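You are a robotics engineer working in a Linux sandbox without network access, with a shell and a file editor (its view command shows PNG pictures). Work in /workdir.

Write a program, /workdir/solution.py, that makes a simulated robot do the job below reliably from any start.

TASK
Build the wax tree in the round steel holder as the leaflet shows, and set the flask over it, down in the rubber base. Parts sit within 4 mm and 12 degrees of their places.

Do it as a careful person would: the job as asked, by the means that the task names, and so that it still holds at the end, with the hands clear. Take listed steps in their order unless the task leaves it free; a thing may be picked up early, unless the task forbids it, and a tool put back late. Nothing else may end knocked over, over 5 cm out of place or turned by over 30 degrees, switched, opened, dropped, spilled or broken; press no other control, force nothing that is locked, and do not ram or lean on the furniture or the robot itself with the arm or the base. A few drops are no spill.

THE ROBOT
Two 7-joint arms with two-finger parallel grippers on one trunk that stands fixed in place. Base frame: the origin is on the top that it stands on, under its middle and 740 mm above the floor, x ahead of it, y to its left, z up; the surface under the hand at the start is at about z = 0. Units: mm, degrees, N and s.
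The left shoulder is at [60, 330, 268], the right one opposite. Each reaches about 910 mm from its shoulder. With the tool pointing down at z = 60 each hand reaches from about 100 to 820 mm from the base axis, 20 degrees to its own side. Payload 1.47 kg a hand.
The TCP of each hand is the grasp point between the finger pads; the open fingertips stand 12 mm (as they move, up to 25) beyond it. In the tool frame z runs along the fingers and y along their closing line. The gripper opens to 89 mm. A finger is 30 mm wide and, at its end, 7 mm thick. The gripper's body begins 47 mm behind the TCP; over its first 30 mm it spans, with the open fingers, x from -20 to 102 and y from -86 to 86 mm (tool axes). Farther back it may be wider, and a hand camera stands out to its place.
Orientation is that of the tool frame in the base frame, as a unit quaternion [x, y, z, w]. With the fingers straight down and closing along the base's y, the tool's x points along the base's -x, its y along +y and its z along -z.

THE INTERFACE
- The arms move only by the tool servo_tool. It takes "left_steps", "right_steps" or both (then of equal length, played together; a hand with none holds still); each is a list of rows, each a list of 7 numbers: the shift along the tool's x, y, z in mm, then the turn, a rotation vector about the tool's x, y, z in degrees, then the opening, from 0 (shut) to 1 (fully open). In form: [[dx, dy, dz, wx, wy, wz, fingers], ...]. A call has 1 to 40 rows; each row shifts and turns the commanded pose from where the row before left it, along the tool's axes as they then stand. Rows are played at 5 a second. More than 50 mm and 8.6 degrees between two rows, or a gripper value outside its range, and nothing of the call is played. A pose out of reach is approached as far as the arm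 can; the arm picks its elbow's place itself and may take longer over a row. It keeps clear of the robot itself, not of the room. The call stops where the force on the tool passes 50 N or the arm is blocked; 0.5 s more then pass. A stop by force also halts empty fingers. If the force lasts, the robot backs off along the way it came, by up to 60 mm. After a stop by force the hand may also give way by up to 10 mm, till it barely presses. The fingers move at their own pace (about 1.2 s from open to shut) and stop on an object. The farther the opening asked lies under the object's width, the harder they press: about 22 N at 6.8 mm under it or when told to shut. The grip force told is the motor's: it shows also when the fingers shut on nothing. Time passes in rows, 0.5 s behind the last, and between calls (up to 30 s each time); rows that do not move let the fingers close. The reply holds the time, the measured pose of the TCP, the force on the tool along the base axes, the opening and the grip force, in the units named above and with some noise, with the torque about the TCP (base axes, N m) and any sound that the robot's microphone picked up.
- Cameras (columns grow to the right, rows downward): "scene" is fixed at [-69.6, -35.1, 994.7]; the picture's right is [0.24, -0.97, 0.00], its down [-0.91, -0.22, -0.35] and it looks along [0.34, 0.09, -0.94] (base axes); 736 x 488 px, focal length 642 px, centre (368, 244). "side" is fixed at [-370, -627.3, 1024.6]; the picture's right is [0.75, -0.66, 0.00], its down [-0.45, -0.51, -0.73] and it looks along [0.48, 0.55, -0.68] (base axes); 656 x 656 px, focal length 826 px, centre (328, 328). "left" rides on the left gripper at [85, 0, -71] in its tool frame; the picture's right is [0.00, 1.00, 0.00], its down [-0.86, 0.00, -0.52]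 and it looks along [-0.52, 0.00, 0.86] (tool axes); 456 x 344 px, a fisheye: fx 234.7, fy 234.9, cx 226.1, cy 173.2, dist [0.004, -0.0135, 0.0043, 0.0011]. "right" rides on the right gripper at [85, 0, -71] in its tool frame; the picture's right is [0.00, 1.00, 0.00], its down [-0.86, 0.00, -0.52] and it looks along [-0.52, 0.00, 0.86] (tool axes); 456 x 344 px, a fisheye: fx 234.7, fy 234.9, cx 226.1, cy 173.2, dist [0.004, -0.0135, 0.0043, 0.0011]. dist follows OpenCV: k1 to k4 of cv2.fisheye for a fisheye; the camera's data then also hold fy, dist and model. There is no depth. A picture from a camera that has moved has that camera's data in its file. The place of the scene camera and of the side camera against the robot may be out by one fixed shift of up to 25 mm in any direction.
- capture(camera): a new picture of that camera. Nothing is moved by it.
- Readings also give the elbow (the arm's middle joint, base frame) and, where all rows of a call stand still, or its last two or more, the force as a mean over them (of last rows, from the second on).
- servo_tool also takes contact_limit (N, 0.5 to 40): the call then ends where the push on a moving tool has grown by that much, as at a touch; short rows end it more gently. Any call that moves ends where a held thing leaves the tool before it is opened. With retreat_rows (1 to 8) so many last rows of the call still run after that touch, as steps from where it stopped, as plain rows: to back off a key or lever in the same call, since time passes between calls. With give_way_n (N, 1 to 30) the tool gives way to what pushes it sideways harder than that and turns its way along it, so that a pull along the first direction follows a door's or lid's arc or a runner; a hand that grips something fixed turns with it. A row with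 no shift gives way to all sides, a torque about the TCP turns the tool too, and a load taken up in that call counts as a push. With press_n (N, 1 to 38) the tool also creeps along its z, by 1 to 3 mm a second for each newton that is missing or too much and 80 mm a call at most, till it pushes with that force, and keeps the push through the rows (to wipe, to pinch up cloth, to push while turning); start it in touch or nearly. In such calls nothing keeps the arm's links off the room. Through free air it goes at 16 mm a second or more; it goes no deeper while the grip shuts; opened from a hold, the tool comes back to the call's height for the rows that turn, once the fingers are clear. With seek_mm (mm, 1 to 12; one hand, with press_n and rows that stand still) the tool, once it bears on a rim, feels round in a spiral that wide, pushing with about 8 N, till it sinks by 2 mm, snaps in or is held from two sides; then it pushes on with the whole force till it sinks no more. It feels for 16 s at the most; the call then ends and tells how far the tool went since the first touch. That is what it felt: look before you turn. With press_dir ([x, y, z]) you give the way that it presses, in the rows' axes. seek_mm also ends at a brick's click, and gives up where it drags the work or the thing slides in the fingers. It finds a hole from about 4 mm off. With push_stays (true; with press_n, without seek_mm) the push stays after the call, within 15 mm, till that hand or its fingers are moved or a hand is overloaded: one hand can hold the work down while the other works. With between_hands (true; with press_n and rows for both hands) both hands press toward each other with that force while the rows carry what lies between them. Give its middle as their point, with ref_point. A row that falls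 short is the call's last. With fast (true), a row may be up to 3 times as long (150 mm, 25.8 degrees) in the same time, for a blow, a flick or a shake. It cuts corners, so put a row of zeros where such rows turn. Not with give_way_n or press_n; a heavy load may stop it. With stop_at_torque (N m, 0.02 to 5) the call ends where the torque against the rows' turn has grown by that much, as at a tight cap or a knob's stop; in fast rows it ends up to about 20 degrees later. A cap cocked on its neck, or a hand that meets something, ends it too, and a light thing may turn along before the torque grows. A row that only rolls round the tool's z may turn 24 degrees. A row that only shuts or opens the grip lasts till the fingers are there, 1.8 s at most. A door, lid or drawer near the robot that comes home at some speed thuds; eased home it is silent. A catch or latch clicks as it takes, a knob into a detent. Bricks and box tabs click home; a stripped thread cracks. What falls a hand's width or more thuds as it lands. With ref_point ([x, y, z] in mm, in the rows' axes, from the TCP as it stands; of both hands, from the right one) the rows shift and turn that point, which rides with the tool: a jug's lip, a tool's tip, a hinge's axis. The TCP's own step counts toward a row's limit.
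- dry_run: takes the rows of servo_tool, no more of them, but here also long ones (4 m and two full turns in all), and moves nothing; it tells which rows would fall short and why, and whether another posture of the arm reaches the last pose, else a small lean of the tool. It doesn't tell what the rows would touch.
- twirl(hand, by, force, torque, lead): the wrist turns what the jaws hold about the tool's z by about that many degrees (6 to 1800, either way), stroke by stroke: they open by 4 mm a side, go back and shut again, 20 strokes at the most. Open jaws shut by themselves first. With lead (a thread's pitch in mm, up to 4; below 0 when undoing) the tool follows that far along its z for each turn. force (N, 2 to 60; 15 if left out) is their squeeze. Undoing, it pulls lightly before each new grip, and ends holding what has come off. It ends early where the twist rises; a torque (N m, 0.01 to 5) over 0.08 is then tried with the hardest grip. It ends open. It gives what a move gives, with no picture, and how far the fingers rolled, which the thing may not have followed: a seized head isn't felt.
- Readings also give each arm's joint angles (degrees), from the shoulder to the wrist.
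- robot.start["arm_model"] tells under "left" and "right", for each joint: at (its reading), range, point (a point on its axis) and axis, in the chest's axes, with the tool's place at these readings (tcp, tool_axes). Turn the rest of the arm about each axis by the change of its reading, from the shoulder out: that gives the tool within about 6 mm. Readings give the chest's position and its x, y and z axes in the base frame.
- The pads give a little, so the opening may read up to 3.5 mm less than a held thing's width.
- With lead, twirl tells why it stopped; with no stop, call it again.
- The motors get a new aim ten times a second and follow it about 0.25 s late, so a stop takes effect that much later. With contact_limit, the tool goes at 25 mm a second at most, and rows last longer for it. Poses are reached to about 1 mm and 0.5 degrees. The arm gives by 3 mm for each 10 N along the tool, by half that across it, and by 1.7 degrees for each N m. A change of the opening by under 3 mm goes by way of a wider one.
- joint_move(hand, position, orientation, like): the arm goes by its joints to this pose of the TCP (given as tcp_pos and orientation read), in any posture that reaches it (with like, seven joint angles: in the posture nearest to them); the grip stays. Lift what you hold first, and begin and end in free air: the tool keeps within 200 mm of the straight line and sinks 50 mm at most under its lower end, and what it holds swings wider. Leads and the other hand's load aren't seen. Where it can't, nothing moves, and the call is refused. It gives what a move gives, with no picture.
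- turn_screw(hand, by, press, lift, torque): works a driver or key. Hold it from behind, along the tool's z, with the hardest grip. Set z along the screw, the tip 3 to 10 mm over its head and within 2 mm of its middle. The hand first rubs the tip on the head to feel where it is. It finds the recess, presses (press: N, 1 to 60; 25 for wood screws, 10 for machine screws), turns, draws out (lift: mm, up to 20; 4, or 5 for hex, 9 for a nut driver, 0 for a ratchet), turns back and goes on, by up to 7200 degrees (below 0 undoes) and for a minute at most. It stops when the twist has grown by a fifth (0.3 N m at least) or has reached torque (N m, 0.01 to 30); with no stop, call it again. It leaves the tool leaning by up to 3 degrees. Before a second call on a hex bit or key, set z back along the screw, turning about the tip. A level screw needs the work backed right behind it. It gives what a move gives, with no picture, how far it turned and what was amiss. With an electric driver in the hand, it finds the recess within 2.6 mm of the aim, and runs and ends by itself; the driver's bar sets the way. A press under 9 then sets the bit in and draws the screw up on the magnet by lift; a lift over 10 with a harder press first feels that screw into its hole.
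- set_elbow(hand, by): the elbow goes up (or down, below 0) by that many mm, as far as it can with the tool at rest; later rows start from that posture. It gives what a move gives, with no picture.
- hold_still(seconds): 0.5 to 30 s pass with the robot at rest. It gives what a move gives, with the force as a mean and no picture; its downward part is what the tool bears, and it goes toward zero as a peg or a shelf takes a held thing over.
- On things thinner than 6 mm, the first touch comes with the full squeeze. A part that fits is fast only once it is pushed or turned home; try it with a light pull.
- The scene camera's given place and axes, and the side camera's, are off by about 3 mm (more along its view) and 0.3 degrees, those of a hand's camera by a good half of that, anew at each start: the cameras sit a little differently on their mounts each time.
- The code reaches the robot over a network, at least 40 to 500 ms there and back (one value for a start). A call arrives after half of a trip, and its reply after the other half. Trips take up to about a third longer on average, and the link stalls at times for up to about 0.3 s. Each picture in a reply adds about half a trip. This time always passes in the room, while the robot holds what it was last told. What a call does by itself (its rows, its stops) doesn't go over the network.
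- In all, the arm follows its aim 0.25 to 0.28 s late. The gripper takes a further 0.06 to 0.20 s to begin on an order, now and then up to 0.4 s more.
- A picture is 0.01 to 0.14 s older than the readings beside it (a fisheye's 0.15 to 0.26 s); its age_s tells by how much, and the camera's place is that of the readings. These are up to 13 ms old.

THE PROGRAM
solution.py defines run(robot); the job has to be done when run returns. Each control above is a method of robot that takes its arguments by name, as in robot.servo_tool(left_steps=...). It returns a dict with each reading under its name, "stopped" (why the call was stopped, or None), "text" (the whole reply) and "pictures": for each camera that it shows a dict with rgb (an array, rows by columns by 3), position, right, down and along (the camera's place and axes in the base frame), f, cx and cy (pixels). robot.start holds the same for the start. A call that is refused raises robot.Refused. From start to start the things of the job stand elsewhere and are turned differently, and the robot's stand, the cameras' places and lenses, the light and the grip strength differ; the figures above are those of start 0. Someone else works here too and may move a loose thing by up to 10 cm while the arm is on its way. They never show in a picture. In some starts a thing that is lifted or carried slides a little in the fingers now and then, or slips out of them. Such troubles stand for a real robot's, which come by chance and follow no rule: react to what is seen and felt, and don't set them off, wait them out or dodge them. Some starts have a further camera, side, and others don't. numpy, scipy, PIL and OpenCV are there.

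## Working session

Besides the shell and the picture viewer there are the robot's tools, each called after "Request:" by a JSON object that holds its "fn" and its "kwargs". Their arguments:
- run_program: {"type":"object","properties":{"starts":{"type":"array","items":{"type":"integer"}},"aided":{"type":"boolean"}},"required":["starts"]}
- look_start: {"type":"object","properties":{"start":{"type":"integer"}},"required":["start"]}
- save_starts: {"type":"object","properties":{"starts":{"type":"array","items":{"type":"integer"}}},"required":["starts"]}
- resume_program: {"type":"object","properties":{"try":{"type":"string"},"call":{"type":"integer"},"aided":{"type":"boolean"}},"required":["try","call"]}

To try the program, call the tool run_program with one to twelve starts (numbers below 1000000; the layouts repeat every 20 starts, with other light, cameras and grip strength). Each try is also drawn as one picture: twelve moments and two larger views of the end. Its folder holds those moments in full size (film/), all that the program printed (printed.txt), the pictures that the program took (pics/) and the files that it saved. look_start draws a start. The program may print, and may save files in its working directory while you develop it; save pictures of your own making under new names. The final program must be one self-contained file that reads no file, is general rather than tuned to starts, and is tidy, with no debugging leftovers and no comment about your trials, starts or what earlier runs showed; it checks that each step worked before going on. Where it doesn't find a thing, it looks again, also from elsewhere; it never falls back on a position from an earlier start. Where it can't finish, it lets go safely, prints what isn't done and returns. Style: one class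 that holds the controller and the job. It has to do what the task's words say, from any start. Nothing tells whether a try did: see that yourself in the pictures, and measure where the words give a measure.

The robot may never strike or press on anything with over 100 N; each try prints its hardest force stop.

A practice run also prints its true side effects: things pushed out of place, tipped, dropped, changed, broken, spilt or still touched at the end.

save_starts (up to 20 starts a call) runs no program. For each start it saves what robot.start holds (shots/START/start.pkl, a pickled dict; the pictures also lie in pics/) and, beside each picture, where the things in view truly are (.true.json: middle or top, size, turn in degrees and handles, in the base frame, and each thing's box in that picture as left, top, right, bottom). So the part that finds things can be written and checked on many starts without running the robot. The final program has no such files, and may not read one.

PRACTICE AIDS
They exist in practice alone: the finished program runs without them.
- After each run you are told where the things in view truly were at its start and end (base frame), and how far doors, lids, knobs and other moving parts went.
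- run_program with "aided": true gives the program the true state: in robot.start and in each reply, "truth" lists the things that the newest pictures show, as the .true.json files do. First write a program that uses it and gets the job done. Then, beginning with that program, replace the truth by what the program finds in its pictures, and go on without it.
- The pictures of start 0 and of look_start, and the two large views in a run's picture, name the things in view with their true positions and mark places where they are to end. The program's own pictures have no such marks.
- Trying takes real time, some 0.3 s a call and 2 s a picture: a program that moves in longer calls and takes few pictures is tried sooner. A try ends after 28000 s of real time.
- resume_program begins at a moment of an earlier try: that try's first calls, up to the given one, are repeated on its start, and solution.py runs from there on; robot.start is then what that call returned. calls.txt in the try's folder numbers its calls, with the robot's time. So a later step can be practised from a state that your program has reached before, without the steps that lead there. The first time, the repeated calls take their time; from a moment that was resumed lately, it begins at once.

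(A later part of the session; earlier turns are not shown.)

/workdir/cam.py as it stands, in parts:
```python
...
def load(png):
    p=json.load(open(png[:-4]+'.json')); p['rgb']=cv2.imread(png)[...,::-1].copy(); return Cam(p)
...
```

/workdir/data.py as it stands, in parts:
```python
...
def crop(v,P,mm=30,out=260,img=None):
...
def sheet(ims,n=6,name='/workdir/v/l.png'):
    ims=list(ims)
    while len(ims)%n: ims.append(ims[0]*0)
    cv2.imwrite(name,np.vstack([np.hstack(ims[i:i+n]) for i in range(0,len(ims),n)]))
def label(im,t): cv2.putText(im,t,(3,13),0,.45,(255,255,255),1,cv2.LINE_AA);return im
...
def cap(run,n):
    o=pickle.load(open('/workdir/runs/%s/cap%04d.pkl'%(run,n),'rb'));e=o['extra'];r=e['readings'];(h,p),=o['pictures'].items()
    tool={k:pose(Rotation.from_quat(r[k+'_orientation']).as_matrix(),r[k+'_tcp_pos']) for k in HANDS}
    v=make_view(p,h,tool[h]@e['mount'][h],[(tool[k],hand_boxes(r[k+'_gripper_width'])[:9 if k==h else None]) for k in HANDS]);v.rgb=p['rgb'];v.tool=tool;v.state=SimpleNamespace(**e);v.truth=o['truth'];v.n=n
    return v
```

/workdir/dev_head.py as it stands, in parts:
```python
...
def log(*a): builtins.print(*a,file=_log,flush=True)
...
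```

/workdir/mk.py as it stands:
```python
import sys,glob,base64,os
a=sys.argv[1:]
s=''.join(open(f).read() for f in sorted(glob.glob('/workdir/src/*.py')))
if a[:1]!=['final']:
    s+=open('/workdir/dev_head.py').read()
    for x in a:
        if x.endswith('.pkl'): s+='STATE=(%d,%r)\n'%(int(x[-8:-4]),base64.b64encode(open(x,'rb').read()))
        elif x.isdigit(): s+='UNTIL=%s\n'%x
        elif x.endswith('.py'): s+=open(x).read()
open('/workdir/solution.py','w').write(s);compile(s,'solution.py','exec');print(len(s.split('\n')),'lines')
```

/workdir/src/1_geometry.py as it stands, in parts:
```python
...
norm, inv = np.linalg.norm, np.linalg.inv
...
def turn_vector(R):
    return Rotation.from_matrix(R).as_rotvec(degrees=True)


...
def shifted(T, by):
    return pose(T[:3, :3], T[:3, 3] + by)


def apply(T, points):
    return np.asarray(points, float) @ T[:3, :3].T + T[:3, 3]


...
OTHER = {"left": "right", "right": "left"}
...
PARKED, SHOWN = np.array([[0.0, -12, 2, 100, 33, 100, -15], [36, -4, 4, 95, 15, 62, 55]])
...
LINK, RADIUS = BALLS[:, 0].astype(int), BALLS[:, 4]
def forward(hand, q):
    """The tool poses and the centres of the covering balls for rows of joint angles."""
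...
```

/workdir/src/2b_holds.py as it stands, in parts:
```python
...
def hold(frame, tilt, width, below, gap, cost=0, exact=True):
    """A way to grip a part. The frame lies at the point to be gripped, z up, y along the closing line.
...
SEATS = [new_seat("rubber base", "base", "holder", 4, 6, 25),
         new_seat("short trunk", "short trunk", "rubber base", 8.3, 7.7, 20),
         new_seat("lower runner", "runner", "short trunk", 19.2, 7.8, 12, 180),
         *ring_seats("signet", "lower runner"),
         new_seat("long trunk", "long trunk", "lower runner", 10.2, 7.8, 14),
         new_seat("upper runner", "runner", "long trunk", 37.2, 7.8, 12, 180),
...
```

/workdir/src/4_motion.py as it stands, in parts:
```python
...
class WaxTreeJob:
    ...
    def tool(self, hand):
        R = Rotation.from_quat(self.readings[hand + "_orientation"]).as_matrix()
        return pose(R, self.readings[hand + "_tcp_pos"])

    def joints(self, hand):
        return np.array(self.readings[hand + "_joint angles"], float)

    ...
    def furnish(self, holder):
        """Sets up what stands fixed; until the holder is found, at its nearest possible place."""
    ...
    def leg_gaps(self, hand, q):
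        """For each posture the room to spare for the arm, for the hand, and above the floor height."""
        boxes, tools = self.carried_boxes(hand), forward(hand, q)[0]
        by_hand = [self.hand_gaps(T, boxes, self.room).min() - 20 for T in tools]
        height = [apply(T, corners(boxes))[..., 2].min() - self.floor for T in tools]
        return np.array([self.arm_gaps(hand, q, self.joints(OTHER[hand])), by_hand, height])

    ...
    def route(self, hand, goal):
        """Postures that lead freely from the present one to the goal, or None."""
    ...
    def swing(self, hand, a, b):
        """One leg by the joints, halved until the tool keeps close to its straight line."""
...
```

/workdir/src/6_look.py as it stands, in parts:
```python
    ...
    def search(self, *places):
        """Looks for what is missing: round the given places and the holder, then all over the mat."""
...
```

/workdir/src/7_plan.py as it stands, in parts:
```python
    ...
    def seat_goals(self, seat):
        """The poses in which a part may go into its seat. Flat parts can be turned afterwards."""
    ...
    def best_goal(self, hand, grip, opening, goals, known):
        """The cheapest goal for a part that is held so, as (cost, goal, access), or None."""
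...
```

Request:
{"fn": "run_program", "kwargs": {"starts": [14,1,0], "aided": true}}

```text
start 14: the program ran to its end; ended at 443 s after 289 calls; force stops 0; side effects: wt signet5 is still touched; picture: runs/014_start14/film.png
truly, at the start (base frame, mm): rubber sprue base middle [492.0, -322.0, 10.0], turned 8.0 degrees; short wax trunk middle [127.0, -74.0, 14.0], turned -51.0 degrees; wax runner middle [442.0, -164.0, 9.0], turned 82.0 degrees; green signet pattern middle [210.0, 43.0, 4.0], turned 4.0 degrees; green signet pattern middle [251.0, 7.0, 4.0], turned 133.0 degrees; green signet pattern middle [172.0, -175.0, 4.0], turned 21.0 degrees; green signet pattern middle [459.0, 43.0, 4.0], turned 60.0 degrees; green signet pattern middle [502.0, -104.0, 4.0], turned -109.0 degrees; long wax trunk middle [448.0, 183.0, 23.0], turned -72.0 degrees; wax runner middle [262.0, -254.0, 9.0], turned -170.0 degrees; blue band pattern middle [299.0, 265.0, 25.0], turned 8.0 degrees; blue band pattern middle [305.0, 225.0, 25.0], turned 8.0 degrees; blue band pattern middle [310.0, 186.0, 25.0], turned 8.0 degrees; blue band pattern middle [316.0, 146.0, 25.0], turned 8.0 degrees; blue band pattern middle [322.0, 107.0, 25.0], turned 8.0 degrees; purple heart pattern middle [172.0, 92.0, 18.0], turned 25.0 degrees
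truly, at the end (base frame, mm): rubber sprue base middle [338.0, -71.0, 14.0], turned 8.0 degrees; short wax trunk middle [338.0, -71.0, 26.0], turned -51.0 degrees; wax runner middle [342.0, -69.0, 41.0], turned 126.0 degrees; green signet pattern middle [368.0, -55.0, 51.0], turned -142.0 degrees; green signet pattern middle [367.0, -87.0, 50.0], turned 139.0 degrees; green signet pattern middle [172.0, -175.0, 4.0], turned 21.0 degrees; green signet pattern middle [459.0, 43.0, 4.0], turned 60.0 degrees; green signet pattern middle [414.0, 164.0, 416.0], turned -110.0 degrees; long wax trunk middle [448.0, 183.0, 23.0], turned -72.0 degrees; wax runner middle [262.0, -254.0, 9.0], turned -170.0 degrees; blue band pattern middle [299.0, 265.0, 25.0], turned 8.0 degrees; blue band pattern middle [305.0, 225.0, 25.0], turned 8.0 degrees; blue band pattern middle [310.0, 186.0, 25.0], turned 8.0 degrees; blue band pattern middle [316.0, 146.0, 25.0], turned 8.0 degrees; blue band pattern middle [322.0, 107.0, 25.0], turned 8.0 degrees; purple heart pattern middle [172.0, 92.0, 18.0], turned 25.0 degrees
Stopped: the left arm refused a move: it found no way there; nothing moved. Not done: signet 3, signet 4, signet 5, long trunk, upper runner, band 1, band 2, band 3, band 4, band 5, heart, flask

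start 1: the program ran to its end; ended at 530 s after 327 calls; force stops 0; side effects: wt signet4 is still touched; picture: runs/014_start1/film.png
truly, at the start (base frame, mm): rubber sprue base middle [326.0, -284.0, 10.0], turned -69.0 degrees; short wax trunk middle [239.0, 10.0, 14.0], turned -5.0 degrees; wax runner middle [144.0, -160.0, 9.0], turned -134.0 degrees; green signet pattern middle [368.0, 243.0, 4.0], turned 104.0 degrees; green signet pattern middle [473.0, 197.0, 4.0], turned -148.0 degrees; green signet pattern middle [157.0, 126.0, 4.0], turned 162.0 degrees; green signet pattern middle [447.0, 74.0, 4.0], turned 40.0 degrees; green signet pattern middle [398.0, -142.0, 4.0], turned -26.0 degrees; long wax trunk middle [356.0, -78.0, 27.0], turned -89.0 degrees; wax runner middle [156.0, -23.0, 9.0], turned -105.0 degrees; blue band pattern middle [290.0, 218.0, 25.0], turned -8.0 degrees; blue band pattern middle [284.0, 179.0, 25.0], turned -8.0 degrees; blue band pattern middle [278.0, 139.0, 25.0], turned -8.0 degrees; blue band pattern middle [272.0, 100.0, 25.0], turned -8.0 degrees; blue band pattern middle [266.0, 60.0, 25.0], turned -8.0 degrees; purple heart pattern middle [461.0, -136.0, 18.0], turned 121.0 degrees
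truly, at the end (base frame, mm): rubber sprue base middle [337.0, -71.0, 14.0], turned -39.0 degrees; short wax trunk middle [339.0, -71.0, 27.0], turned 18.0 degrees; wax runner middle [144.0, -160.0, 9.0], turned -134.0 degrees; green signet pattern middle [371.0, -87.0, 46.0], turned 129.0 degrees; green signet pattern middle [473.0, 197.0, 4.0], turned -148.0 degrees; green signet pattern middle [157.0, 126.0, 4.0], turned 162.0 degrees; green signet pattern middle [412.0, 165.0, 418.0], turned -110.0 degrees; green signet pattern middle [372.0, -55.0, 47.0], turned -152.0 degrees; long wax trunk middle [250.0, -180.0, 23.0], turned -87.0 degrees; wax runner middle [340.0, -71.0, 43.0], turned -90.0 degrees; blue band pattern middle [290.0, 218.0, 25.0], turned -8.0 degrees; blue band pattern middle [284.0, 179.0, 25.0], turned -8.0 degrees; blue band pattern middle [278.0, 139.0, 25.0], turned -8.0 degrees; blue band pattern middle [272.0, 100.0, 25.0], turned -8.0 degrees; blue band pattern middle [266.0, 60.0, 25.0], turned -8.0 degrees; purple heart pattern middle [461.0, -136.0, 18.0], turned 121.0 degrees
Stopped: the left arm refused a move: it found no way there; nothing moved. Not done: signet 3, signet 4, signet 5, long trunk, upper runner, band 1, band 2, band 3, band 4, band 5, heart, flask

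start 0: the program ran to its end; ended at 587 s after 299 calls; force stops 0; side effects: none; picture: runs/014_start0/film.png
truly, at the start (base frame, mm): rubber sprue base middle [404.0, -260.0, 10.0], turned -164.0 degrees; short wax trunk middle [214.0, -45.0, 14.0], turned -148.0 degrees; wax runner middle [462.0, -31.0, 9.0], turned 81.0 degrees; green signet pattern middle [168.0, 325.0, 4.0], turned 110.0 degrees; green signet pattern middle [354.0, 339.0, 4.0], turned -20.0 degrees; green signet pattern middle [322.0, 253.0, 4.0], turned 27.0 degrees; green signet pattern middle [377.0, -53.0, 8.0], turned 16.0 degrees; green signet pattern middle [302.0, 71.0, 4.0], turned -19.0 degrees; long wax trunk middle [255.0, -149.0, 23.0], turned -2.0 degrees; wax runner middle [273.0, -306.0, 9.0], turned 119.0 degrees; blue band pattern middle [231.0, 224.0, 25.0], turned -6.0 degrees; blue band pattern middle [227.0, 185.0, 25.0], turned -6.0 degrees; blue band pattern middle [223.0, 145.0, 25.0], turned -6.0 degrees; blue band pattern middle [218.0, 105.0, 25.0], turned -6.0 degrees; blue band pattern middle [214.0, 65.0, 25.0], turned -6.0 degrees; purple heart pattern middle [320.0, -87.0, 22.0], turned 112.0 degrees
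truly, at the end (base frame, mm): rubber sprue base middle [404.0, -260.0, 10.0], turned -164.0 degrees; short wax trunk middle [214.0, -45.0, 14.0], turned -148.0 degrees; wax runner middle [462.0, -31.0, 9.0], turned 81.0 degrees; green signet pattern middle [168.0, 325.0, 4.0], turned 110.0 degrees; green signet pattern middle [354.0, 339.0, 4.0], turned -20.0 degrees; green signet pattern middle [322.0, 253.0, 4.0], turned 27.0 degrees; green signet pattern middle [380.0, -55.0, 8.0], turned 10.0 degrees; green signet pattern middle [302.0, 71.0, 4.0], turned -19.0 degrees; long wax trunk middle [255.0, -149.0, 23.0], turned -2.0 degrees; wax runner middle [273.0, -306.0, 9.0], turned 119.0 degrees; blue band pattern middle [231.0, 224.0, 25.0], turned -6.0 degrees; blue band pattern middle [227.0, 185.0, 25.0], turned -6.0 degrees; blue band pattern middle [223.0, 145.0, 25.0], turned -6.0 degrees; blue band pattern middle [218.0, 105.0, 25.0], turned -6.0 degrees; blue band pattern middle [214.0, 65.0, 25.0], turned -6.0 degrees; purple heart pattern middle [190.0, -120.0, 18.0], turned 90.0 degrees
Stopped: there is no room to grip the signet. Not done: rubber base, short trunk, lower runner, signet 1, signet 2, signet 3, signet 4, signet 5, long trunk, upper runner, band 1, band 2, band 3, band 4, band 5, heart, flask
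```

```bash
cd /workdir; grep -v "capture" runs/014_start14/log.txt | awk '/== short/{f=1} f' | grep -v "joint\|L4\| L  $" | cut -c1-150 | head -70; grep -v "^   #" runs/014_start0/log.txt | awk '/== rubber/{f=1} f' | cut -c1-150 | head -24
```

```text
== short trunk #92 143s
PICK #92 right short trunk[127.3 -72.7  13.5] y2 t0 s0.95 tilt 0 cost 18 exact 
   #102 157s servo r [126.7 -73.9  35.8] F [-0.3  0.7  0.2] w 19.3 L3  
 got w 12.0 (11.9) short trunk[126.6 -74.2  13.5] y1 t0 s0.98
 GAUGE #108 2 short trunk moved 1.12 agree 0.62 dfoot [-1.1  0.4  0.1] drot [-3.6 -1.4  0.2]
 INSERT #109 short trunk right yaw 0 lean 4
 GAUGE #111 1 short trunk moved 0.62 agree 0.26 dfoot [0. 0. 0.] drot [0. 0. 0.]
 REFIT #111 rubber base [ 0.2 -0.5] yaw 0.7 -> 0.9 agree 0.67
   #117 177s servo r [335.9 -71.3  53.6] F [-0.7  0.5 -0.1] w 12.0 L3 TOUCH 
   #118 179s servo r [336.3 -71.   53.6] F [-0.5  0.3  0.4] w 12.0 L5 TOUCH 
   #119 180s servo r [336.2 -71.1  53.4] F [-0.7  0.5  0.8] w 12.0 L8 TOUCH 
   #120 183s servo r [336.  -71.1  45.5] F [-3.9 -1.4 12.3] w 12.0 L20  
 LETGO foot [337.6 -70.1   9.8] ('short trunk', array([-0.5,  1. , -2.5]))
 REFIT #125 short trunk [-0.4 -0.1] yaw 0.3 -> 1.2 agree 0.50
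== lower runner #125 190s
PICK #125 right runner[ 438.1 -162.7    6.4] y64 t0 s0.94 tilt 0 cost 13 exact 
   #132 202s servo r [ 438.8 -163.2   33.5] F [-1.2 -0.3 -0.6] w 19.8 L3  
 got w 13.7 (15.0) runner[ 438.6 -163.5    6.4] y64 t0 s0.98
 INSERT #135 lower runner right yaw 108 lean 0
 GAUGE #137 1 runner moved 0.40 agree 0.53 dfoot [0. 0. 0.] drot [0. 0. 0.]
 REFIT #137 short trunk [-0.5 -0.3] yaw 1.2 -> 1.9 agree 0.65
   #140 215s servo r [337.1 -71.2  65.7] F [ 0.4 -0.6  1. ] w 13.7 L3 TOUCH 
   #141 217s servo r [337.6 -71.   65.7] F [-0.4 -0.1  1.8] w 13.7 L5 TOUCH 
   #142 218s servo r [338.  -70.6  65.7] F [-0.1  0.5  1.4] w 13.7 L8 TOUCH 
   #143 220s servo r [338.1 -70.3  65.3] F [-3.  -1.6 11.3] w 13.7 L12  
 LETGO foot [338.2 -70.4  32.1] ('lower runner', array([1. , 1. , 0.6]))
 REFIT #148 lower runner [0.4 1.8] yaw -179.8 -> -175.9 agree 0.73
 TURN #148 lower runner 4.1
 REFIT #151 lower runner [-0.1 -1.5] yaw -175.9 -> -175.9 agree 0.60
   #156 241s servo r [337.5 -70.8  65.5] F [-0.4  0.2  1.2] w 20.4 L3  
   #158 243s servo r [337.7 -72.1  65.6] F [-0.5  0.4  0.1] w 14.9 L8  
 REFIT #163 lower runner [ 0.4 -0.2] yaw 179.9 -> -179.8 agree 0.62
== signet 1 #163 250s
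PICK #163 right signet[209.9  33.7   4.2] y7 t85 s0.96 tilt 40 cost 40 exact 
   #174 283s servo r [210.9  30.4  29.7] F [ 0.3  0.4 -1.4] w 29.2 L3  
 got w 22.8 (23.2) signet[210.2  36.3   4.2] y3 t85 s0.95
 GAUGE #183 2 signet moved 0.71 agree 0.74 dfoot [-0.5 -0.5  0. ] drot [2.  0.  0.3]
 INSERT #184 signet 1 right yaw -144 lean 45
 GAUGE #186 1 signet moved 2.63 agree 0.74 dfoot [0. 0. 0.] drot [0. 0. 0.]
 REFIT #186 lower runner [-0.6  1.6] yaw -179.8 -> -179.7 agree 0.52
   #189 310s servo r [376.8 -73.1  67.4] F [-0.5 -0.5 -0.3] w 22.8 L3  
 LETGO foot [361.2 -53.1  32.5] ('signet 1', array([ 0.8, -0.3, -1.6]))
 REFIT #194 lower runner [-1.2  0.2] yaw -179.7 -> -179.3 agree 0.55
== signet 2 #194 317s
PICK #194 left signet[254.6  10.4   4.2] y131 t85 s0.95 tilt 40 cost 58 exact 
   #202 335s servo l [259.4  15.8  30.1] F [-0.3 -0.1 -0.2] w 28.9 L3  
 got w 22.8 (23.2) signet[255.7  12.1   4.2] y134 t85 s0.93
 GAUGE #209 2 signet moved 0.92 agree 0.70 dfoot [-0.4  0.8 -0.2] drot [-2.5  0.9 -0.1]
 INSERT #211 signet 2 left yaw 144 lean 46
 GAUGE #213 1 signet moved 1.66 agree 0.85 dfoot [0. 0. 0.] drot [0. 0. 0.]
 REFIT #213 lower runner [ 2.4 -0.3] yaw -179.3 -> -179.3 agree 0.74
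   #218 362s servo l [ 346.2 -107.5   66.6] F [-0.2  0.  -0.2] w 22.8 L3  
 LETGO foot [362.4 -86.9  33.1] ('signet 2', array([ 0.5, -0. , -1.1]))
 REFIT #223 lower runner [ 1.4 -0.8] yaw -179.3 -> 179.6 agree 0.29
== signet 3 #223 368s
PICK #223 left signet[ 494.3 -102.7    4.2] y-111 t85 s0.93 tilt 40 cost 50 exact 
 -lost #227 band[321.4 106.7  32.8] y8 t0 s0.96
 +new #227 band[ 566.6 -153.5   26.5] y150 t0 s0.60
   #233 388s servo l [489.8 -99.5  29.4] F [ 0.1 -0.4  0. ] w 28.6 L3  
 got w 22.8 (23.2) signet[ 495.3 -101.4    4.2] y-110 t85 s0.92
 GAUGE #240 2 signet moved 0.46 agree 0.68 dfoot [0.1 0.1 0.4] drot [-2.3  1.1 -1.8]
SETBACK #241 signet 3 the left arm refused a move: it found no way there; nothing moved
SETBACK #242 signet 3 the left arm refused a move: it found no way there; nothing moved
SETBACK #243 signet 3 the left arm refused a move: it found no way there; nothing moved
SETBACK #244 signet 3 the left arm refused a move: it found no way there; nothing moved
SETBACK #245 signet 3 the left arm refused a move: it found no way there; nothing moved
SETBACK #246 signet 3 the left arm refused a move: it found no way there; nothing moved
SETBACK #247 signet 3 the left arm refused a move: it found no way there; nothing moved
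SETBACK #248 signet 3 the left arm refused a move: it found no way there; nothing moved
SETBACK #249 signet 3 the left arm refused a move: it found no way there; nothing moved
== rubber base #69 109s
EXAMINE #69 signet[379.  -59.1   8.5] y16 t84 s0.82L
 +new #78 signet[379.3 -59.3   8.2] y16 t85 s0.95
  -> ['signet[379.3 -59.3   8.2] y16 t85 s0.95']
PICK #78 right heart[320.1 -87.4  26. ] y111 t0 s0.99 tilt 0 cost 19 exact aside
 got w 6.1 (5.8) heart[320.  -87.4  26. ] y111 t0 s0.96
 LETGO foot [ 190.7 -120.6    0.2]
PICK #97 left signet[379.1 -59.2   8.2] y16 t85 s0.95 tilt 41 cost 28 wall aside
SETBACK #112 rubber base the signet was not gripped
PICK #113 right signet[379.9 -59.6   8.2] y17 t85 s0.95 tilt 41 cost 40 wall aside
SETBACK #130 rubber base the signet was not gripped
PICK #131 left signet[381.5 -60.    8.2] y13 t85 s0.83 tilt 49 cost 66 wall aside
SETBACK #136 rubber base there is no room to grip the signet
EXAMINE #137 signet[381.3 -61.6   6.6] y11 t85 s0.67L
 +new #150 signet[381.4 -61.4   8.2] y11 t85 s0.93
  -> ['signet[381.4 -61.4   8.2] y11 t85 s0.93']
PICK #150 right signet[381.4 -61.4   8.2] y11 t85 s0.93 tilt 41 cost 22 wall aside
SETBACK #154 rubber base there is no room to grip the signet
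EXAMINE #155 signet[376.3 -57.6   3.3] y6 t90 s0.95L
 +new #165 signet[381.4 -61.3   8.2] y10 t85 s0.95
  -> ['signet[381.4 -61.3   8.2] y10 t85 s0.95']
PICK #165 right signet[381.4 -61.3   8.2] y10 t85 s0.95 tilt 41 cost 34 wall aside
SETBACK #170 rubber base there is no room to grip the signet
EXAMINE #171 signet[377.4 -58.4   4.4] y5 t91 s0.96L
```

View /workdir/runs/014_start14/film.png

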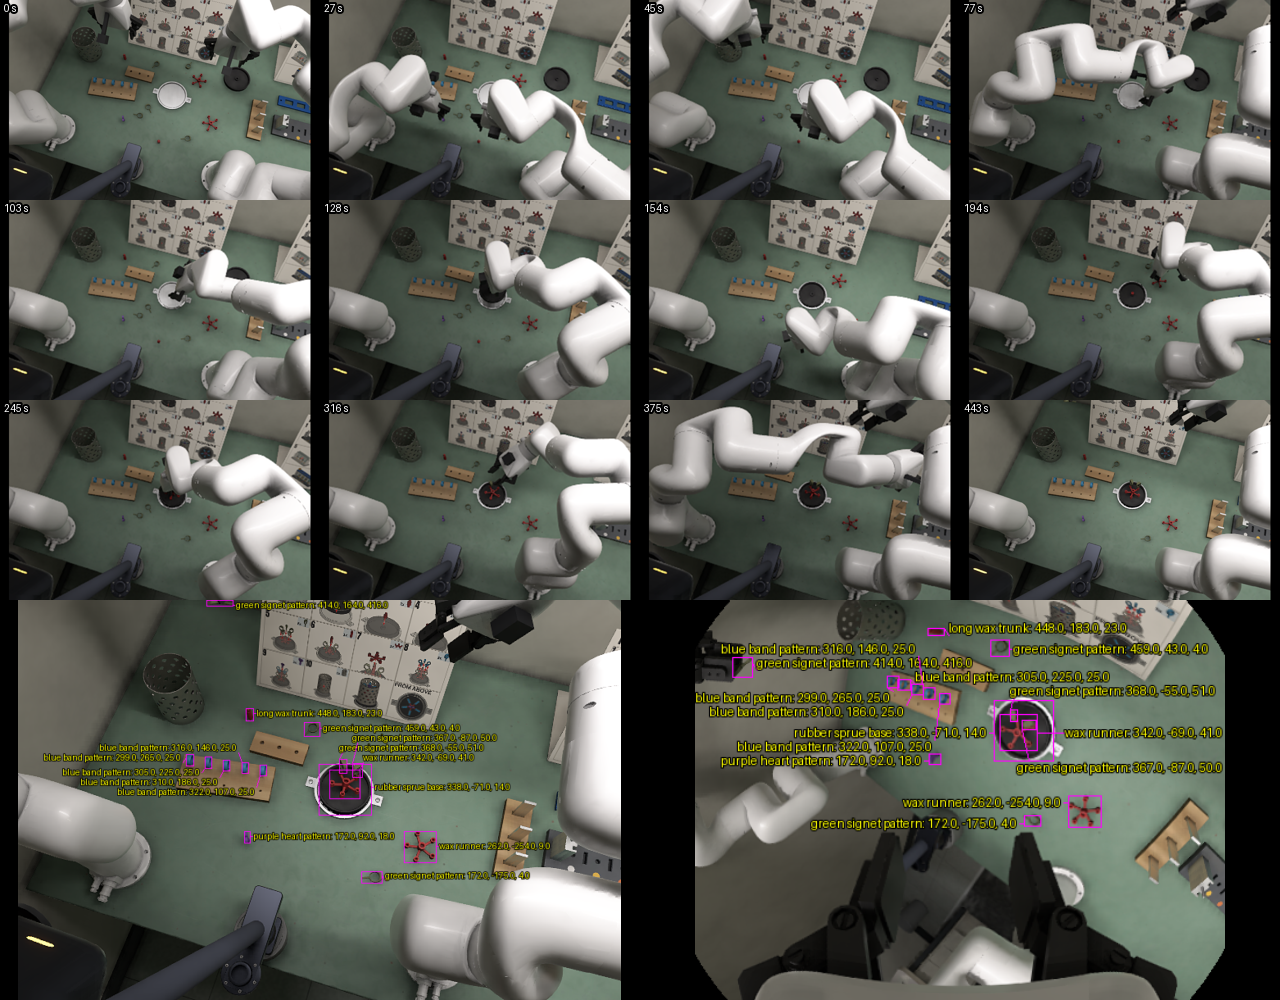

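```bash
cd /workdir; cat > tt.py <<'EOF'
import sys,glob,pickle,numpy as np
run=sys.argv[1];lo=int(sys.argv[2]);hi=int(sys.argv[3]) if len(sys.argv)>3 else 9999;last={}
for f in sorted(glob.glob('/workdir/runs/%s/cap*.pkl'%run)):
    n=int(f[-8:-4])
    if not lo<=n<=hi: continue
    o=pickle.load(open(f,'rb'));H=o['extra']['holder'];out=[]
    for t in o['truth'] or []:
        c=np.array(t['centre'])
        if np.linalg.norm((c-H)[:2])<60:
            s='%s(%d,%d,%d)y%d t%d z%s'%(t['name'].replace('wax ','').replace('green ','').replace('blue ','')[:5],*np.round(c-H),t['yaw'],t['tilt'],'-'.join('%d'%z for z in t['foot_top_z']))
            if s not in last: out.append(s)
            last[s]=1
    if out: print(n,' '.join(out))
EOF
python tt.py 014_start14 90; python tt.py 014_start1 100;  grep -v "capture" runs/014_start1/log.txt | awk '/== short/{f=1} f' | grep -v "joint\|L4\| L  $\|REFIT" | cut -c1-150 | head -32; grep -B3 -m1 REFUSED runs/014_start14/log.txt | cut -c1-170
```

```text
92 rubbe(1,0,14)y8 t0 z4-23
111 short(-2,-3,81)y-51 t4 z67-95
125 rubbe(1,-1,14)y8 t0 z4-23 short(0,-1,26)y-51 t0 z13-40
137 runne(3,1,95)y130 t0 z86-104
148 short(1,0,26)y-50 t0 z13-40 runne(3,1,41)y130 t0 z32-50
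163 short(1,-1,26)y-51 t0 z13-40 runne(3,1,41)y126 t0 z32-50
186 signe(26,16,109)y-143 t0 z89-129
194 short(1,-1,26)y-50 t0 z12-39 runne(3,1,41)y127 t0 z32-50 signe(25,16,55)y-143 t4 z34-76
213 signe(21,-16,109)y143 t1 z89-129
223 short(1,-1,26)y-51 t4 z12-40 runne(5,1,41)y126 t12 z23-60 signe(31,15,51)y-142 t19 z28-74 signe(30,-17,50)y139 t17 z27-72
101 rubbe(0,-1,68)y-39 t0 z59-78
112 rubbe(0,-1,14)y-40 t0 z4-23
129 short(-4,-2,80)y29 t6 z66-95
140 rubbe(0,-1,14)y-39 t0 z4-23 short(0,0,26)y20 t0 z13-40
152 runne(-2,-1,95)y-95 t0 z86-104
163 short(1,-1,26)y20 t0 z13-40 runne(-2,-1,41)y-95 t0 z32-50
177 runne(-2,-1,41)y-85 t0 z32-50
191 short(1,-1,26)y19 t0 z13-40 runne(-2,-1,41)y-89 t0 z32-50
214 signe(23,17,109)y-141 t4 z89-130
222 short(0,-1,26)y20 t0 z12-39 signe(23,18,55)y-141 t6 z34-76 runne(-3,-1,41)y-83 t0 z32-50
236 signe(25,18,55)y-145 t6 z34-76 runne(-2,-1,41)y-88 t0 z32-50
260 signe(23,-16,110)y143 t4 z89-131
270 short(2,-1,27)y18 t9 z12-41 signe(34,-17,46)y129 t25 z24-69 signe(35,15,47)y-152 t28 z23-71 runne(3,-1,43)y-90 t20 z23-64
== short trunk #112 183s
PICK #112 right short trunk[239.8   9.   13.5] y-5 t0 s0.96 tilt 0 cost 12 exact 
   #119 195s servo r [239.2   8.6  34.7] F [0.1 0.1 0. ] w 19.6 L3  
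 got w 11.7 (11.9) short trunk[239.6   9.4  13.5] y-4 t0 s0.98
 GAUGE #126 2 short trunk moved 0.45 agree 0.53 dfoot [-0.2  0.3 -0.3] drot [-3.4 -4.6 -0.4]
 INSERT #127 short trunk right yaw 30 lean 6
 GAUGE #129 1 short trunk moved 2.38 agree 0.24 dfoot [0. 0. 0.] drot [0. 0. 0.]
   #132 215s servo r [335.4 -71.3  53.6] F [-0.2  0.2  0.7] w 11.7 L3 TOUCH 
   #133 216s servo r [335.5 -71.1  53.4] F [-0.2 -0.7  0.6] w 11.7 L5 TOUCH 
   #134 218s servo r [335.4 -70.8  53.2] F [-1.3  0.6  1. ] w 11.7 L8 TOUCH 
   #135 221s servo r [334.6 -69.3  45.7] F [-3.1  2.4  1.9] w 11.7 L20 TOUCH 
 LETGO foot [337.  -69.9  11.3] ('short trunk', array([-0.3,  1.9, -1. ]))
== lower runner #140 228s
PICK #140 right runner[159.1 -24.1   6.4] y21 t0 s0.98 tilt 0 cost 24 exact 
   #147 246s servo r [158.4 -24.   34.3] F [-0.1 -0.5  0. ] w 19.6 L3  
 got w 13.7 (15.0) runner[158.4 -24.    6.4] y20 t0 s0.98
 INSERT #150 lower runner right yaw 36 lean 0
 GAUGE #152 1 runner moved 0.33 agree 0.68 dfoot [0. 0. 0.] drot [0. 0. 0.]
   #157 260s servo r [338.1 -71.6  71.5] F [ 0.  -0.3  0.2] w 13.7 L3 TOUCH 
   #158 262s servo r [338.3 -71.2  66.1] F [ 0.7 -0.2  0.9] w 13.7 L5 TOUCH 
 LETGO foot [338.2 -71.   32.3] ('lower runner', array([0.3, 0.7, 0.8]))
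 TURN #163 lower runner -5.1
   #170 281s servo r [337.4 -70.5  66.3] F [-0.3  0.   0.2] w 19.9 L3  
   #172 283s servo r [337.5 -70.9  67.1] F [ 0.7 -0.1  0. ] w 13.8 L8  
 TURN #177 lower runner 5.1
   #184 302s servo r [337.1 -71.4  66. ] F [0.2 0.  0.2] w 20.0 L3  
   #186 305s servo r [337.8 -72.3  67.3] F [-0.3 -0.2  0.2] w 14.6 L8  
== signet 1 #191 311s
PICK #191 right signet[ 394.5 -147.9    4.2] y-27 t85 s0.95 tilt 40 cost 46 exact 
SETBACK #191 signet 1 no free way for the right arm
PICK #192 right signet[ 394.5 -147.9    4.2] y-27 t85 s0.95 tilt 40 cost 46 exact 
   #203 351s servo r [ 392.6 -152.6   30.4] F [-0.5 -0.2 -0.3] w 28.9 L3  
   #240 capture right
 GAUGE #240 2 signet moved 0.46 agree 0.68 dfoot [0.1 0.1 0.4] drot [-2.3  1.1 -1.8]
   #241 400s joint l [598.5 162.9 492.8] F [ 0.3 -0.3 -0.4] w 22.8 [ 61   6 -43  76  -8  77   6]  
   !REFUSED joint_move it found no way there; nothing moved
```

```bash
cd /workdir; sed -n '/PICK #97/,/SETBACK #130/p' runs/014_start0/log.txt | cut -c1-130 | grep "L3\|w 0\|capt"; cat > t13.py <<'EOF'
exec(open('/workdir/data.py').read())
ims=[]
for run,n in (('014_start14',125),('014_start14',148),('014_start14',194),('014_start14',223),('014_start14',107),('014_start14',108),('014_start14',182),('014_start14',183)):
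    v=cap(run,n);L=[(h,l) for h,l in v.state.load.items() if l]
    P=apply(v.tool[L[0][0]]@L[0][1].T,[0,0,15]) if L else v.state.holder+[0,0,35]
    ims.append(label(crop(v,P,30 if L else 55,320)[0],str(n)))
sheet(ims,4)
EOF
python t13.py
```

```text
   #101 capture left
   #107 175s servo l [379.  -69.4  35.9] F [ 0.  -0.3 -0.2] w 8.8 L3 TOUCH 
   #118 capture right
   #125 207s servo r [379.9 -70.6  36. ] F [1.1 0.7 0.2] w 8.2 L3 TOUCH 
```

View /workdir/v/l.png

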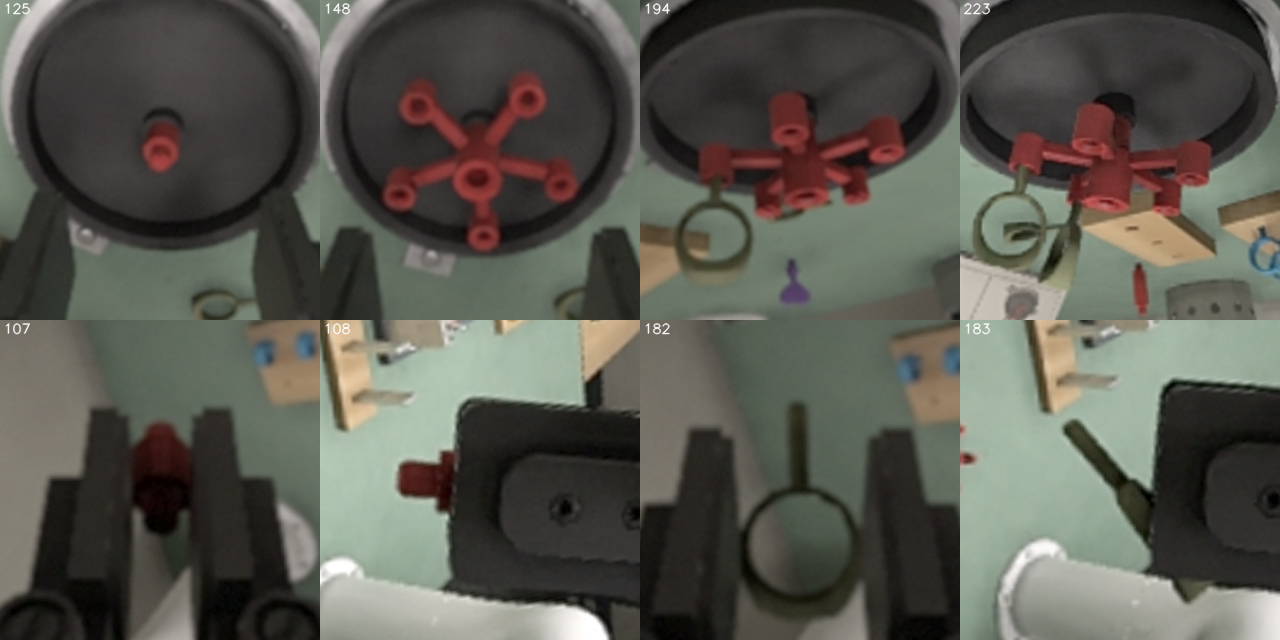

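```bash
cd /workdir; cat > job.py <<'EOF'
import glob,pickle,sys,time as _t
exec(open('/workdir/data.py').read())
exec(''.join(open(f).read() for f in sorted(glob.glob('/workdir/src/[4-9]_*.py'))))
def job(st):
    if isinstance(st,str): st=pickle.load(open(st,'rb'))
    if not isinstance(st,dict): st=vars(st)
    j=WaxTreeJob.__new__(WaxTreeJob);vars(j).update(st);j.random=np.random.default_rng(0);j.furnish(j.holder);return j
EOF
cat > t14.py <<'EOF'
exec(open('/workdir/job.py').read())
for f in ('runs/014_start14/state0241.pkl',sorted(glob.glob('runs/014_start1/state*'))[-1]):
    j=job(f);l=j.load['left'];seat=[s for s in SEATS if s.name=='signet 3'][0]
    c,g,w=j.best_goal('left',l.T,l.hold.opening,j.seat_goals(seat),{});print(c,w.above,j.joints('left'))
    R=j.route('left',w.above);print(R)
    q=np.linspace(j.joints('left'),R[0],7);T=forward('left',q)[0];print(T[:,:3,3],T[:,:3,2]);print(j.leg_gaps('left',q))
    print(norm(turn_vector(T[0,:3,:3].T@T[-1,:3,:3])))
EOF
python t14.py; grep -c "joint" runs/014*/log.txt; grep -B1 "no free" runs/014*/log.txt | cut -c1-150
```

```text
runs/014_start0/log.txt:100
runs/014_start1/log.txt:81
runs/014_start14/log.txt:78
runs/014_start1/log.txt-PICK #191 right signet[ 394.5 -147.9    4.2] y-27 t85 s0.95 tilt 40 cost 46 exact 
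runs/014_start1/log.txt:SETBACK #191 signet 1 no free way for the right arm
--
runs/014_start1/log.txt- GAUGE #253 2 signet moved 1.46 agree 0.67 dfoot [-0.8 -1.1  0.6] drot [ 1.9 -1.1  1. ]
runs/014_start1/log.txt:SETBACK #253 signet 2 no free way for the left armTraceback (most recent call last):
  File "/workdir/t14.py", line 3, in <module>
    j=job(f);l=j.load['left'];seat=[s for s in SEATS if s.name=='signet 3'][0]
  File "<string>", line 5, in job
FileNotFoundError: [Errno 2] No such file or directory: 'runs/014_start14/state0241.pkl'
```

```bash
cd /workdir; sed -i "s/state0241/state0242/" t14.py; python t14.py
```

```text
43.932038554134444 [ 78.78   8.99  -3.39 132.11 -58.23  57.12 -48.  ] [ 61.1   6.1 -42.6  76.   -7.8  77.3   5.7]
[array([ 78.78,   8.99,  -3.39, 132.11, -58.23,  57.12, -48.  ])]
[[598.54 163.18 492.83]
 [578.82 108.96 422.81]
 [545.11  58.31 356.17]
 [499.02  14.12 293.13]
 [442.26 -20.73 233.52]
 [376.89 -43.09 177.09]
 [305.89 -49.63 123.94]] [[ 0.42  0.07 -0.91]
 [ 0.39  0.17 -0.91]
 [ 0.4   0.25 -0.88]
 [ 0.46  0.31 -0.83]
 [ 0.54  0.32 -0.78]
 [ 0.63  0.28 -0.73]
 [ 0.7   0.18 -0.69]]
[[ 67.86  84.59  65.06  11.19  35.36  81.31  35.79]
 [ 79.    79.    79.    79.    79.    79.     5.6 ]
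 [381.75 313.52 252.05 189.07 130.86  77.24  27.01]]
152.24881647039348
86.70199138994778 [ 71.01  10.37   4.28 129.8  -56.28  59.33 -48.  ] [ 54.4  46.2 -23.4  79.2   5.   96.1 160.4]
[array([ 62.25,  23.81,  -8.63, 102.42, -26.05,  83.86,  54.  ]), array([ 71.01,  10.37,   4.28, 129.8 , -56.28,  59.33, -48.  ])]
[[454.48  64.96  84.84]
 [446.76  63.12  95.27]
 [439.31  60.09 105.83]
 [432.08  55.7  116.62]
 [424.95  49.81 127.71]
 [417.71  42.32 139.21]
 [410.05  33.2  151.18]] [[-0.41  0.49 -0.77]
 [-0.34  0.54 -0.77]
 [-0.27  0.58 -0.77]
 [-0.18  0.61 -0.77]
 [-0.08  0.64 -0.77]
 [ 0.03  0.64 -0.76]
 [ 0.14  0.64 -0.76]]
[[ 60.77  63.4   50.72  44.21  24.92  15.09  18.4 ]
 [ 11.19  24.79  35.16  46.93  60.08  56.08  79.  ]
 [-24.25 -15.21  -4.84   6.93  20.08  34.56  50.34]]
130.18929429330205
```

```bash
cd /workdir; grep -B6 -m1 REFUSED runs/014_start1/log.txt | cut -c1-170; grep -A14 -m1 REFUSED runs/014_start1/log.txt | cut -c1-170; cat > t15.py <<'EOF'
exec(open('/workdir/job.py').read())
import re
rows=[]
for f in glob.glob('runs/01[0-4]*/log.txt')+glob.glob('runs/00[89]*/log.txt'):
    for l in open(f):
        m=re.search(r'joint ([lr]) .* \[([-\d ]+)\]',l)
        if m:
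            h='left' if m[1]=='l' else 'right';q=np.array(m[2].split(),float)
            if len(q)==7:
                C=forward(h,q)[1][0];g=np.hypot(C[:,0],C[:,1])-RADIUS;k=g.argmin();rows.append((g[k],h,k,C[k].round(),q))
rows.sort(key=lambda r:r[0])
for r in rows[:6]: print(r)
for q in ([78.78,8.99,-3.39,132.11,-58.23,57.12,-48],[71.01,10.37,4.28,129.8,-56.28,59.33,-48]):
    C=forward('left',q)[1][0];g=np.hypot(C[:,0],C[:,1])-RADIUS;k=g.argmin();print(g[k],k,C[k].round())
EOF
python t15.py
```

```text
   #276 478s servo l [454.6  65.3  85.3] F [0.  1.1 0. ] w 29.1 L  
   #277 480s servo l [455.4  65.2  49.6] F [ 0.1  0.3 -0.3] w 29.1 L4  
   #278 482s servo l [454.2  65.7  29.9] F [-0.7  0.2  0.2] w 29.1 L3  
   #279 484s servo l [454.2  65.6  30.1] F [-0.8  0.2 -0.6] w 22.6 L  
   #280 486s servo l [454.5  65.1  85.1] F [-0.3 -0.7 -1.2] w 22.6 L  
 got w 22.6 (23.2) signet[451.4  69.4   4.2] y40 t85 s0.93
   !REFUSED joint_move it found no way there; nothing moved
   !REFUSED joint_move it found no way there; nothing moved
SETBACK #280 signet 3 the left arm refused a move: it found no way there; nothing moved
   !REFUSED joint_move it found no way there; nothing moved
SETBACK #281 signet 3 the left arm refused a move: it found no way there; nothing moved
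   !REFUSED joint_move it found no way there; nothing moved
SETBACK #282 signet 3 the left arm refused a move: it found no way there; nothing moved
   !REFUSED joint_move it found no way there; nothing moved
SETBACK #283 signet 3 the left arm refused a move: it found no way there; nothing moved
   !REFUSED joint_move it found no way there; nothing moved
SETBACK #284 signet 3 the left arm refused a move: it found no way there; nothing moved
   !REFUSED joint_move it found no way there; nothing moved
SETBACK #285 signet 3 the left arm refused a move: it found no way there; nothing moved
   !REFUSED joint_move it found no way there; nothing moved
SETBACK #286 signet 3 the left arm refused a move: it found no way there; nothing moved
   !REFUSED joint_move it found no way there; nothing moved
(np.float64(50.720063084773244), 'left', np.int64(21), array([ 93.,  -4., 648.]), array([ 31., -18.,  35., 100., -10., 105.,  19.]))
(np.float64(61.62801303318987), 'left', np.int64(15), array([ 57.,  90., 468.]), array([-40., -23., 110., 140.,  -5.,  24.,  77.]))
(np.float64(73.49326243591939), 'left', np.int64(21), array([111.,  33., 274.]), array([-24., -24.,  94., 150.,   0.,  20.,  73.]))
(np.float64(76.43942877788534), 'right', np.int64(21), array([ 89., -78., 333.]), array([ 68., -14.,   5., 158.,   1.,  37., 158.]))
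(np.float64(78.26047957830127), 'left', np.int64(21), array([115.,  34., 276.]), array([-24., -24.,  93., 150.,   0.,  20.,  72.]))
(np.float64(81.93114104833484), 'left', np.int64(11), array([ 90.,  93., 446.]), array([  93.,   47.,  -55.,   92., -138.,  -64., -153.]))
80.42390699802316 21 [122. -12. 305.]
85.85916047686952 21 [126. -23. 308.]
```

```bash
cd /workdir; cat > ex.py <<'EOF'
def parts(j,h,q):
    C=forward(h,q)[1][0];D=forward(OTHER[h],j.joints(OTHER[h]))[1][0];g=norm(C[:,None]-D,axis=2)-RADIUS[:,None]-RADIUS;k=np.unravel_index(g.argmin(),g.shape)
    return 'apart %.0f %s mast %.0f'%(g.min(),tuple(map(int,k)),(np.hypot(C[:,0],C[:,1])-RADIUS).min())
def work(j):
    r=j.robot;h='left';a=j.joints(h);b=np.array([78.78,8.99,-3.39,132.11,-58.23,57.12,-48])
    def go(q):
        try: j.swing(h,j.joints(h),q);log('ok',parts(j,h,q));return True
        except Setback as e: log('NO',parts(j,h,q))
    for q in np.linspace(a,b,9)[1:]: go(q)
    log('back in one');go(a)
    log('to 3/4');go(a+.75*(b-a));go(a)
    log('to 1/2');go(a+.5*(b-a));go(b)
    go(PARKED);go(SHOWN)
    for s in (0,1):
        go([40,20,10,120,0,60,20])
        for d in ([-250,0,0],[-250,-60,100],[-250,60,-60],[50,-250,200]):
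            T=shifted(j.aim[h],d);o=r.dry_run(left_steps=j.rows(h,j.aim[h],T,10));log(j.aim[h][:3,3],d,o['text'][-200:])
        break
WaxTreeJob.work=work
EOF
python mk.py runs/014_start14/state0242.pkl ex.py
```

```text
1691 lines
```

Request:
{"fn": "resume_program", "kwargs": {"try": "014_start14", "call": 242}}

```text
start 14: the program ran to its end; ended at 421 s after 15 calls; force stops 0; side effects: wt signet5 is still touched; picture: runs/015_start14/film.png
truly, at the start (base frame, mm): rubber sprue base middle [492.0, -322.0, 10.0], turned 8.0 degrees; short wax trunk middle [127.0, -74.0, 14.0], turned -51.0 degrees; wax runner middle [442.0, -164.0, 9.0], turned 82.0 degrees; green signet pattern middle [210.0, 43.0, 4.0], turned 4.0 degrees; green signet pattern middle [251.0, 7.0, 4.0], turned 133.0 degrees; green signet pattern middle [172.0, -175.0, 4.0], turned 21.0 degrees; green signet pattern middle [459.0, 43.0, 4.0], turned 60.0 degrees; green signet pattern middle [502.0, -104.0, 4.0], turned -109.0 degrees; long wax trunk middle [448.0, 183.0, 23.0], turned -72.0 degrees; wax runner middle [262.0, -254.0, 9.0], turned -170.0 degrees; blue band pattern middle [299.0, 265.0, 25.0], turned 8.0 degrees; blue band pattern middle [305.0, 225.0, 25.0], turned 8.0 degrees; blue band pattern middle [310.0, 186.0, 25.0], turned 8.0 degrees; blue band pattern middle [316.0, 146.0, 25.0], turned 8.0 degrees; blue band pattern middle [322.0, 107.0, 25.0], turned 8.0 degrees; purple heart pattern middle [172.0, 92.0, 18.0], turned 25.0 degrees
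truly, at the end (base frame, mm): rubber sprue base middle [338.0, -70.0, 14.0], turned 8.0 degrees; short wax trunk middle [339.0, -71.0, 27.0], turned -51.0 degrees; wax runner middle [345.0, -69.0, 42.0], turned 124.0 degrees; green signet pattern middle [372.0, -55.0, 47.0], turned -142.0 degrees; green signet pattern middle [371.0, -87.0, 47.0], turned 131.0 degrees; green signet pattern middle [172.0, -175.0, 4.0], turned 21.0 degrees; green signet pattern middle [459.0, 43.0, 4.0], turned 60.0 degrees; green signet pattern middle [454.0, -79.0, 431.0], turned -71.0 degrees; long wax trunk middle [448.0, 183.0, 23.0], turned -72.0 degrees; wax runner middle [262.0, -254.0, 9.0], turned -170.0 degrees; blue band pattern middle [299.0, 265.0, 25.0], turned 8.0 degrees; blue band pattern middle [305.0, 225.0, 25.0], turned 8.0 degrees; blue band pattern middle [310.0, 186.0, 25.0], turned 8.0 degrees; blue band pattern middle [316.0, 146.0, 25.0], turned 8.0 degrees; blue band pattern middle [322.0, 107.0, 25.0], turned 8.0 degrees; purple heart pattern middle [172.0, 92.0, 18.0], turned 25.0 degrees
CRASH
```

```bash
cd /workdir; grep -v "#\|REFUSED" runs/015_start14/log.txt | cut -c1-260 | tail -34
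```

```text
ok apart 211 (21, 27) mast 235
ok apart 143 (22, 27) mast 237
ok apart 73 (22, 27) mast 233
ok apart 40 (22, 27) mast 210
ok apart 52 (23, 28) mast 184
ok apart 103 (23, 28) mast 158
ok apart 93 (22, 6) mast 129
ok apart 65 (22, 5) mast 80
back in one
NO apart 257 (27, 30) mast 232
to 3/4
ok apart 103 (23, 28) mast 158
ok apart 257 (27, 30) mast 232
to 1/2
ok apart 40 (22, 27) mast 210
ok apart 65 (22, 5) mast 80
ok apart 291 (27, 27) mast 192
ok apart 49 (27, 27) mast 205
CRASH Traceback (most recent call last):
  File "solution.py", line 1668, in run
    try: j.work()
         ~~~~~~^^
  File "solution.py", line 1686, in work
    go([40,20,10,120,0,60,20])
    ~~^^^^^^^^^^^^^^^^^^^^^^^^
  File "solution.py", line 1678, in go
    try: j.swing(h,j.joints(h),q);log('ok',parts(j,h,q));return True
         ~~~~~~~^^^^^^^^^^^^^^^^^
  File "solution.py", line 848, in swing
    hand=hand, position=P[-1].tolist(), like=b.tolist(),
                                             ^^^^^^^^
AttributeError: 'list' object has no attribute 'tolist'
```

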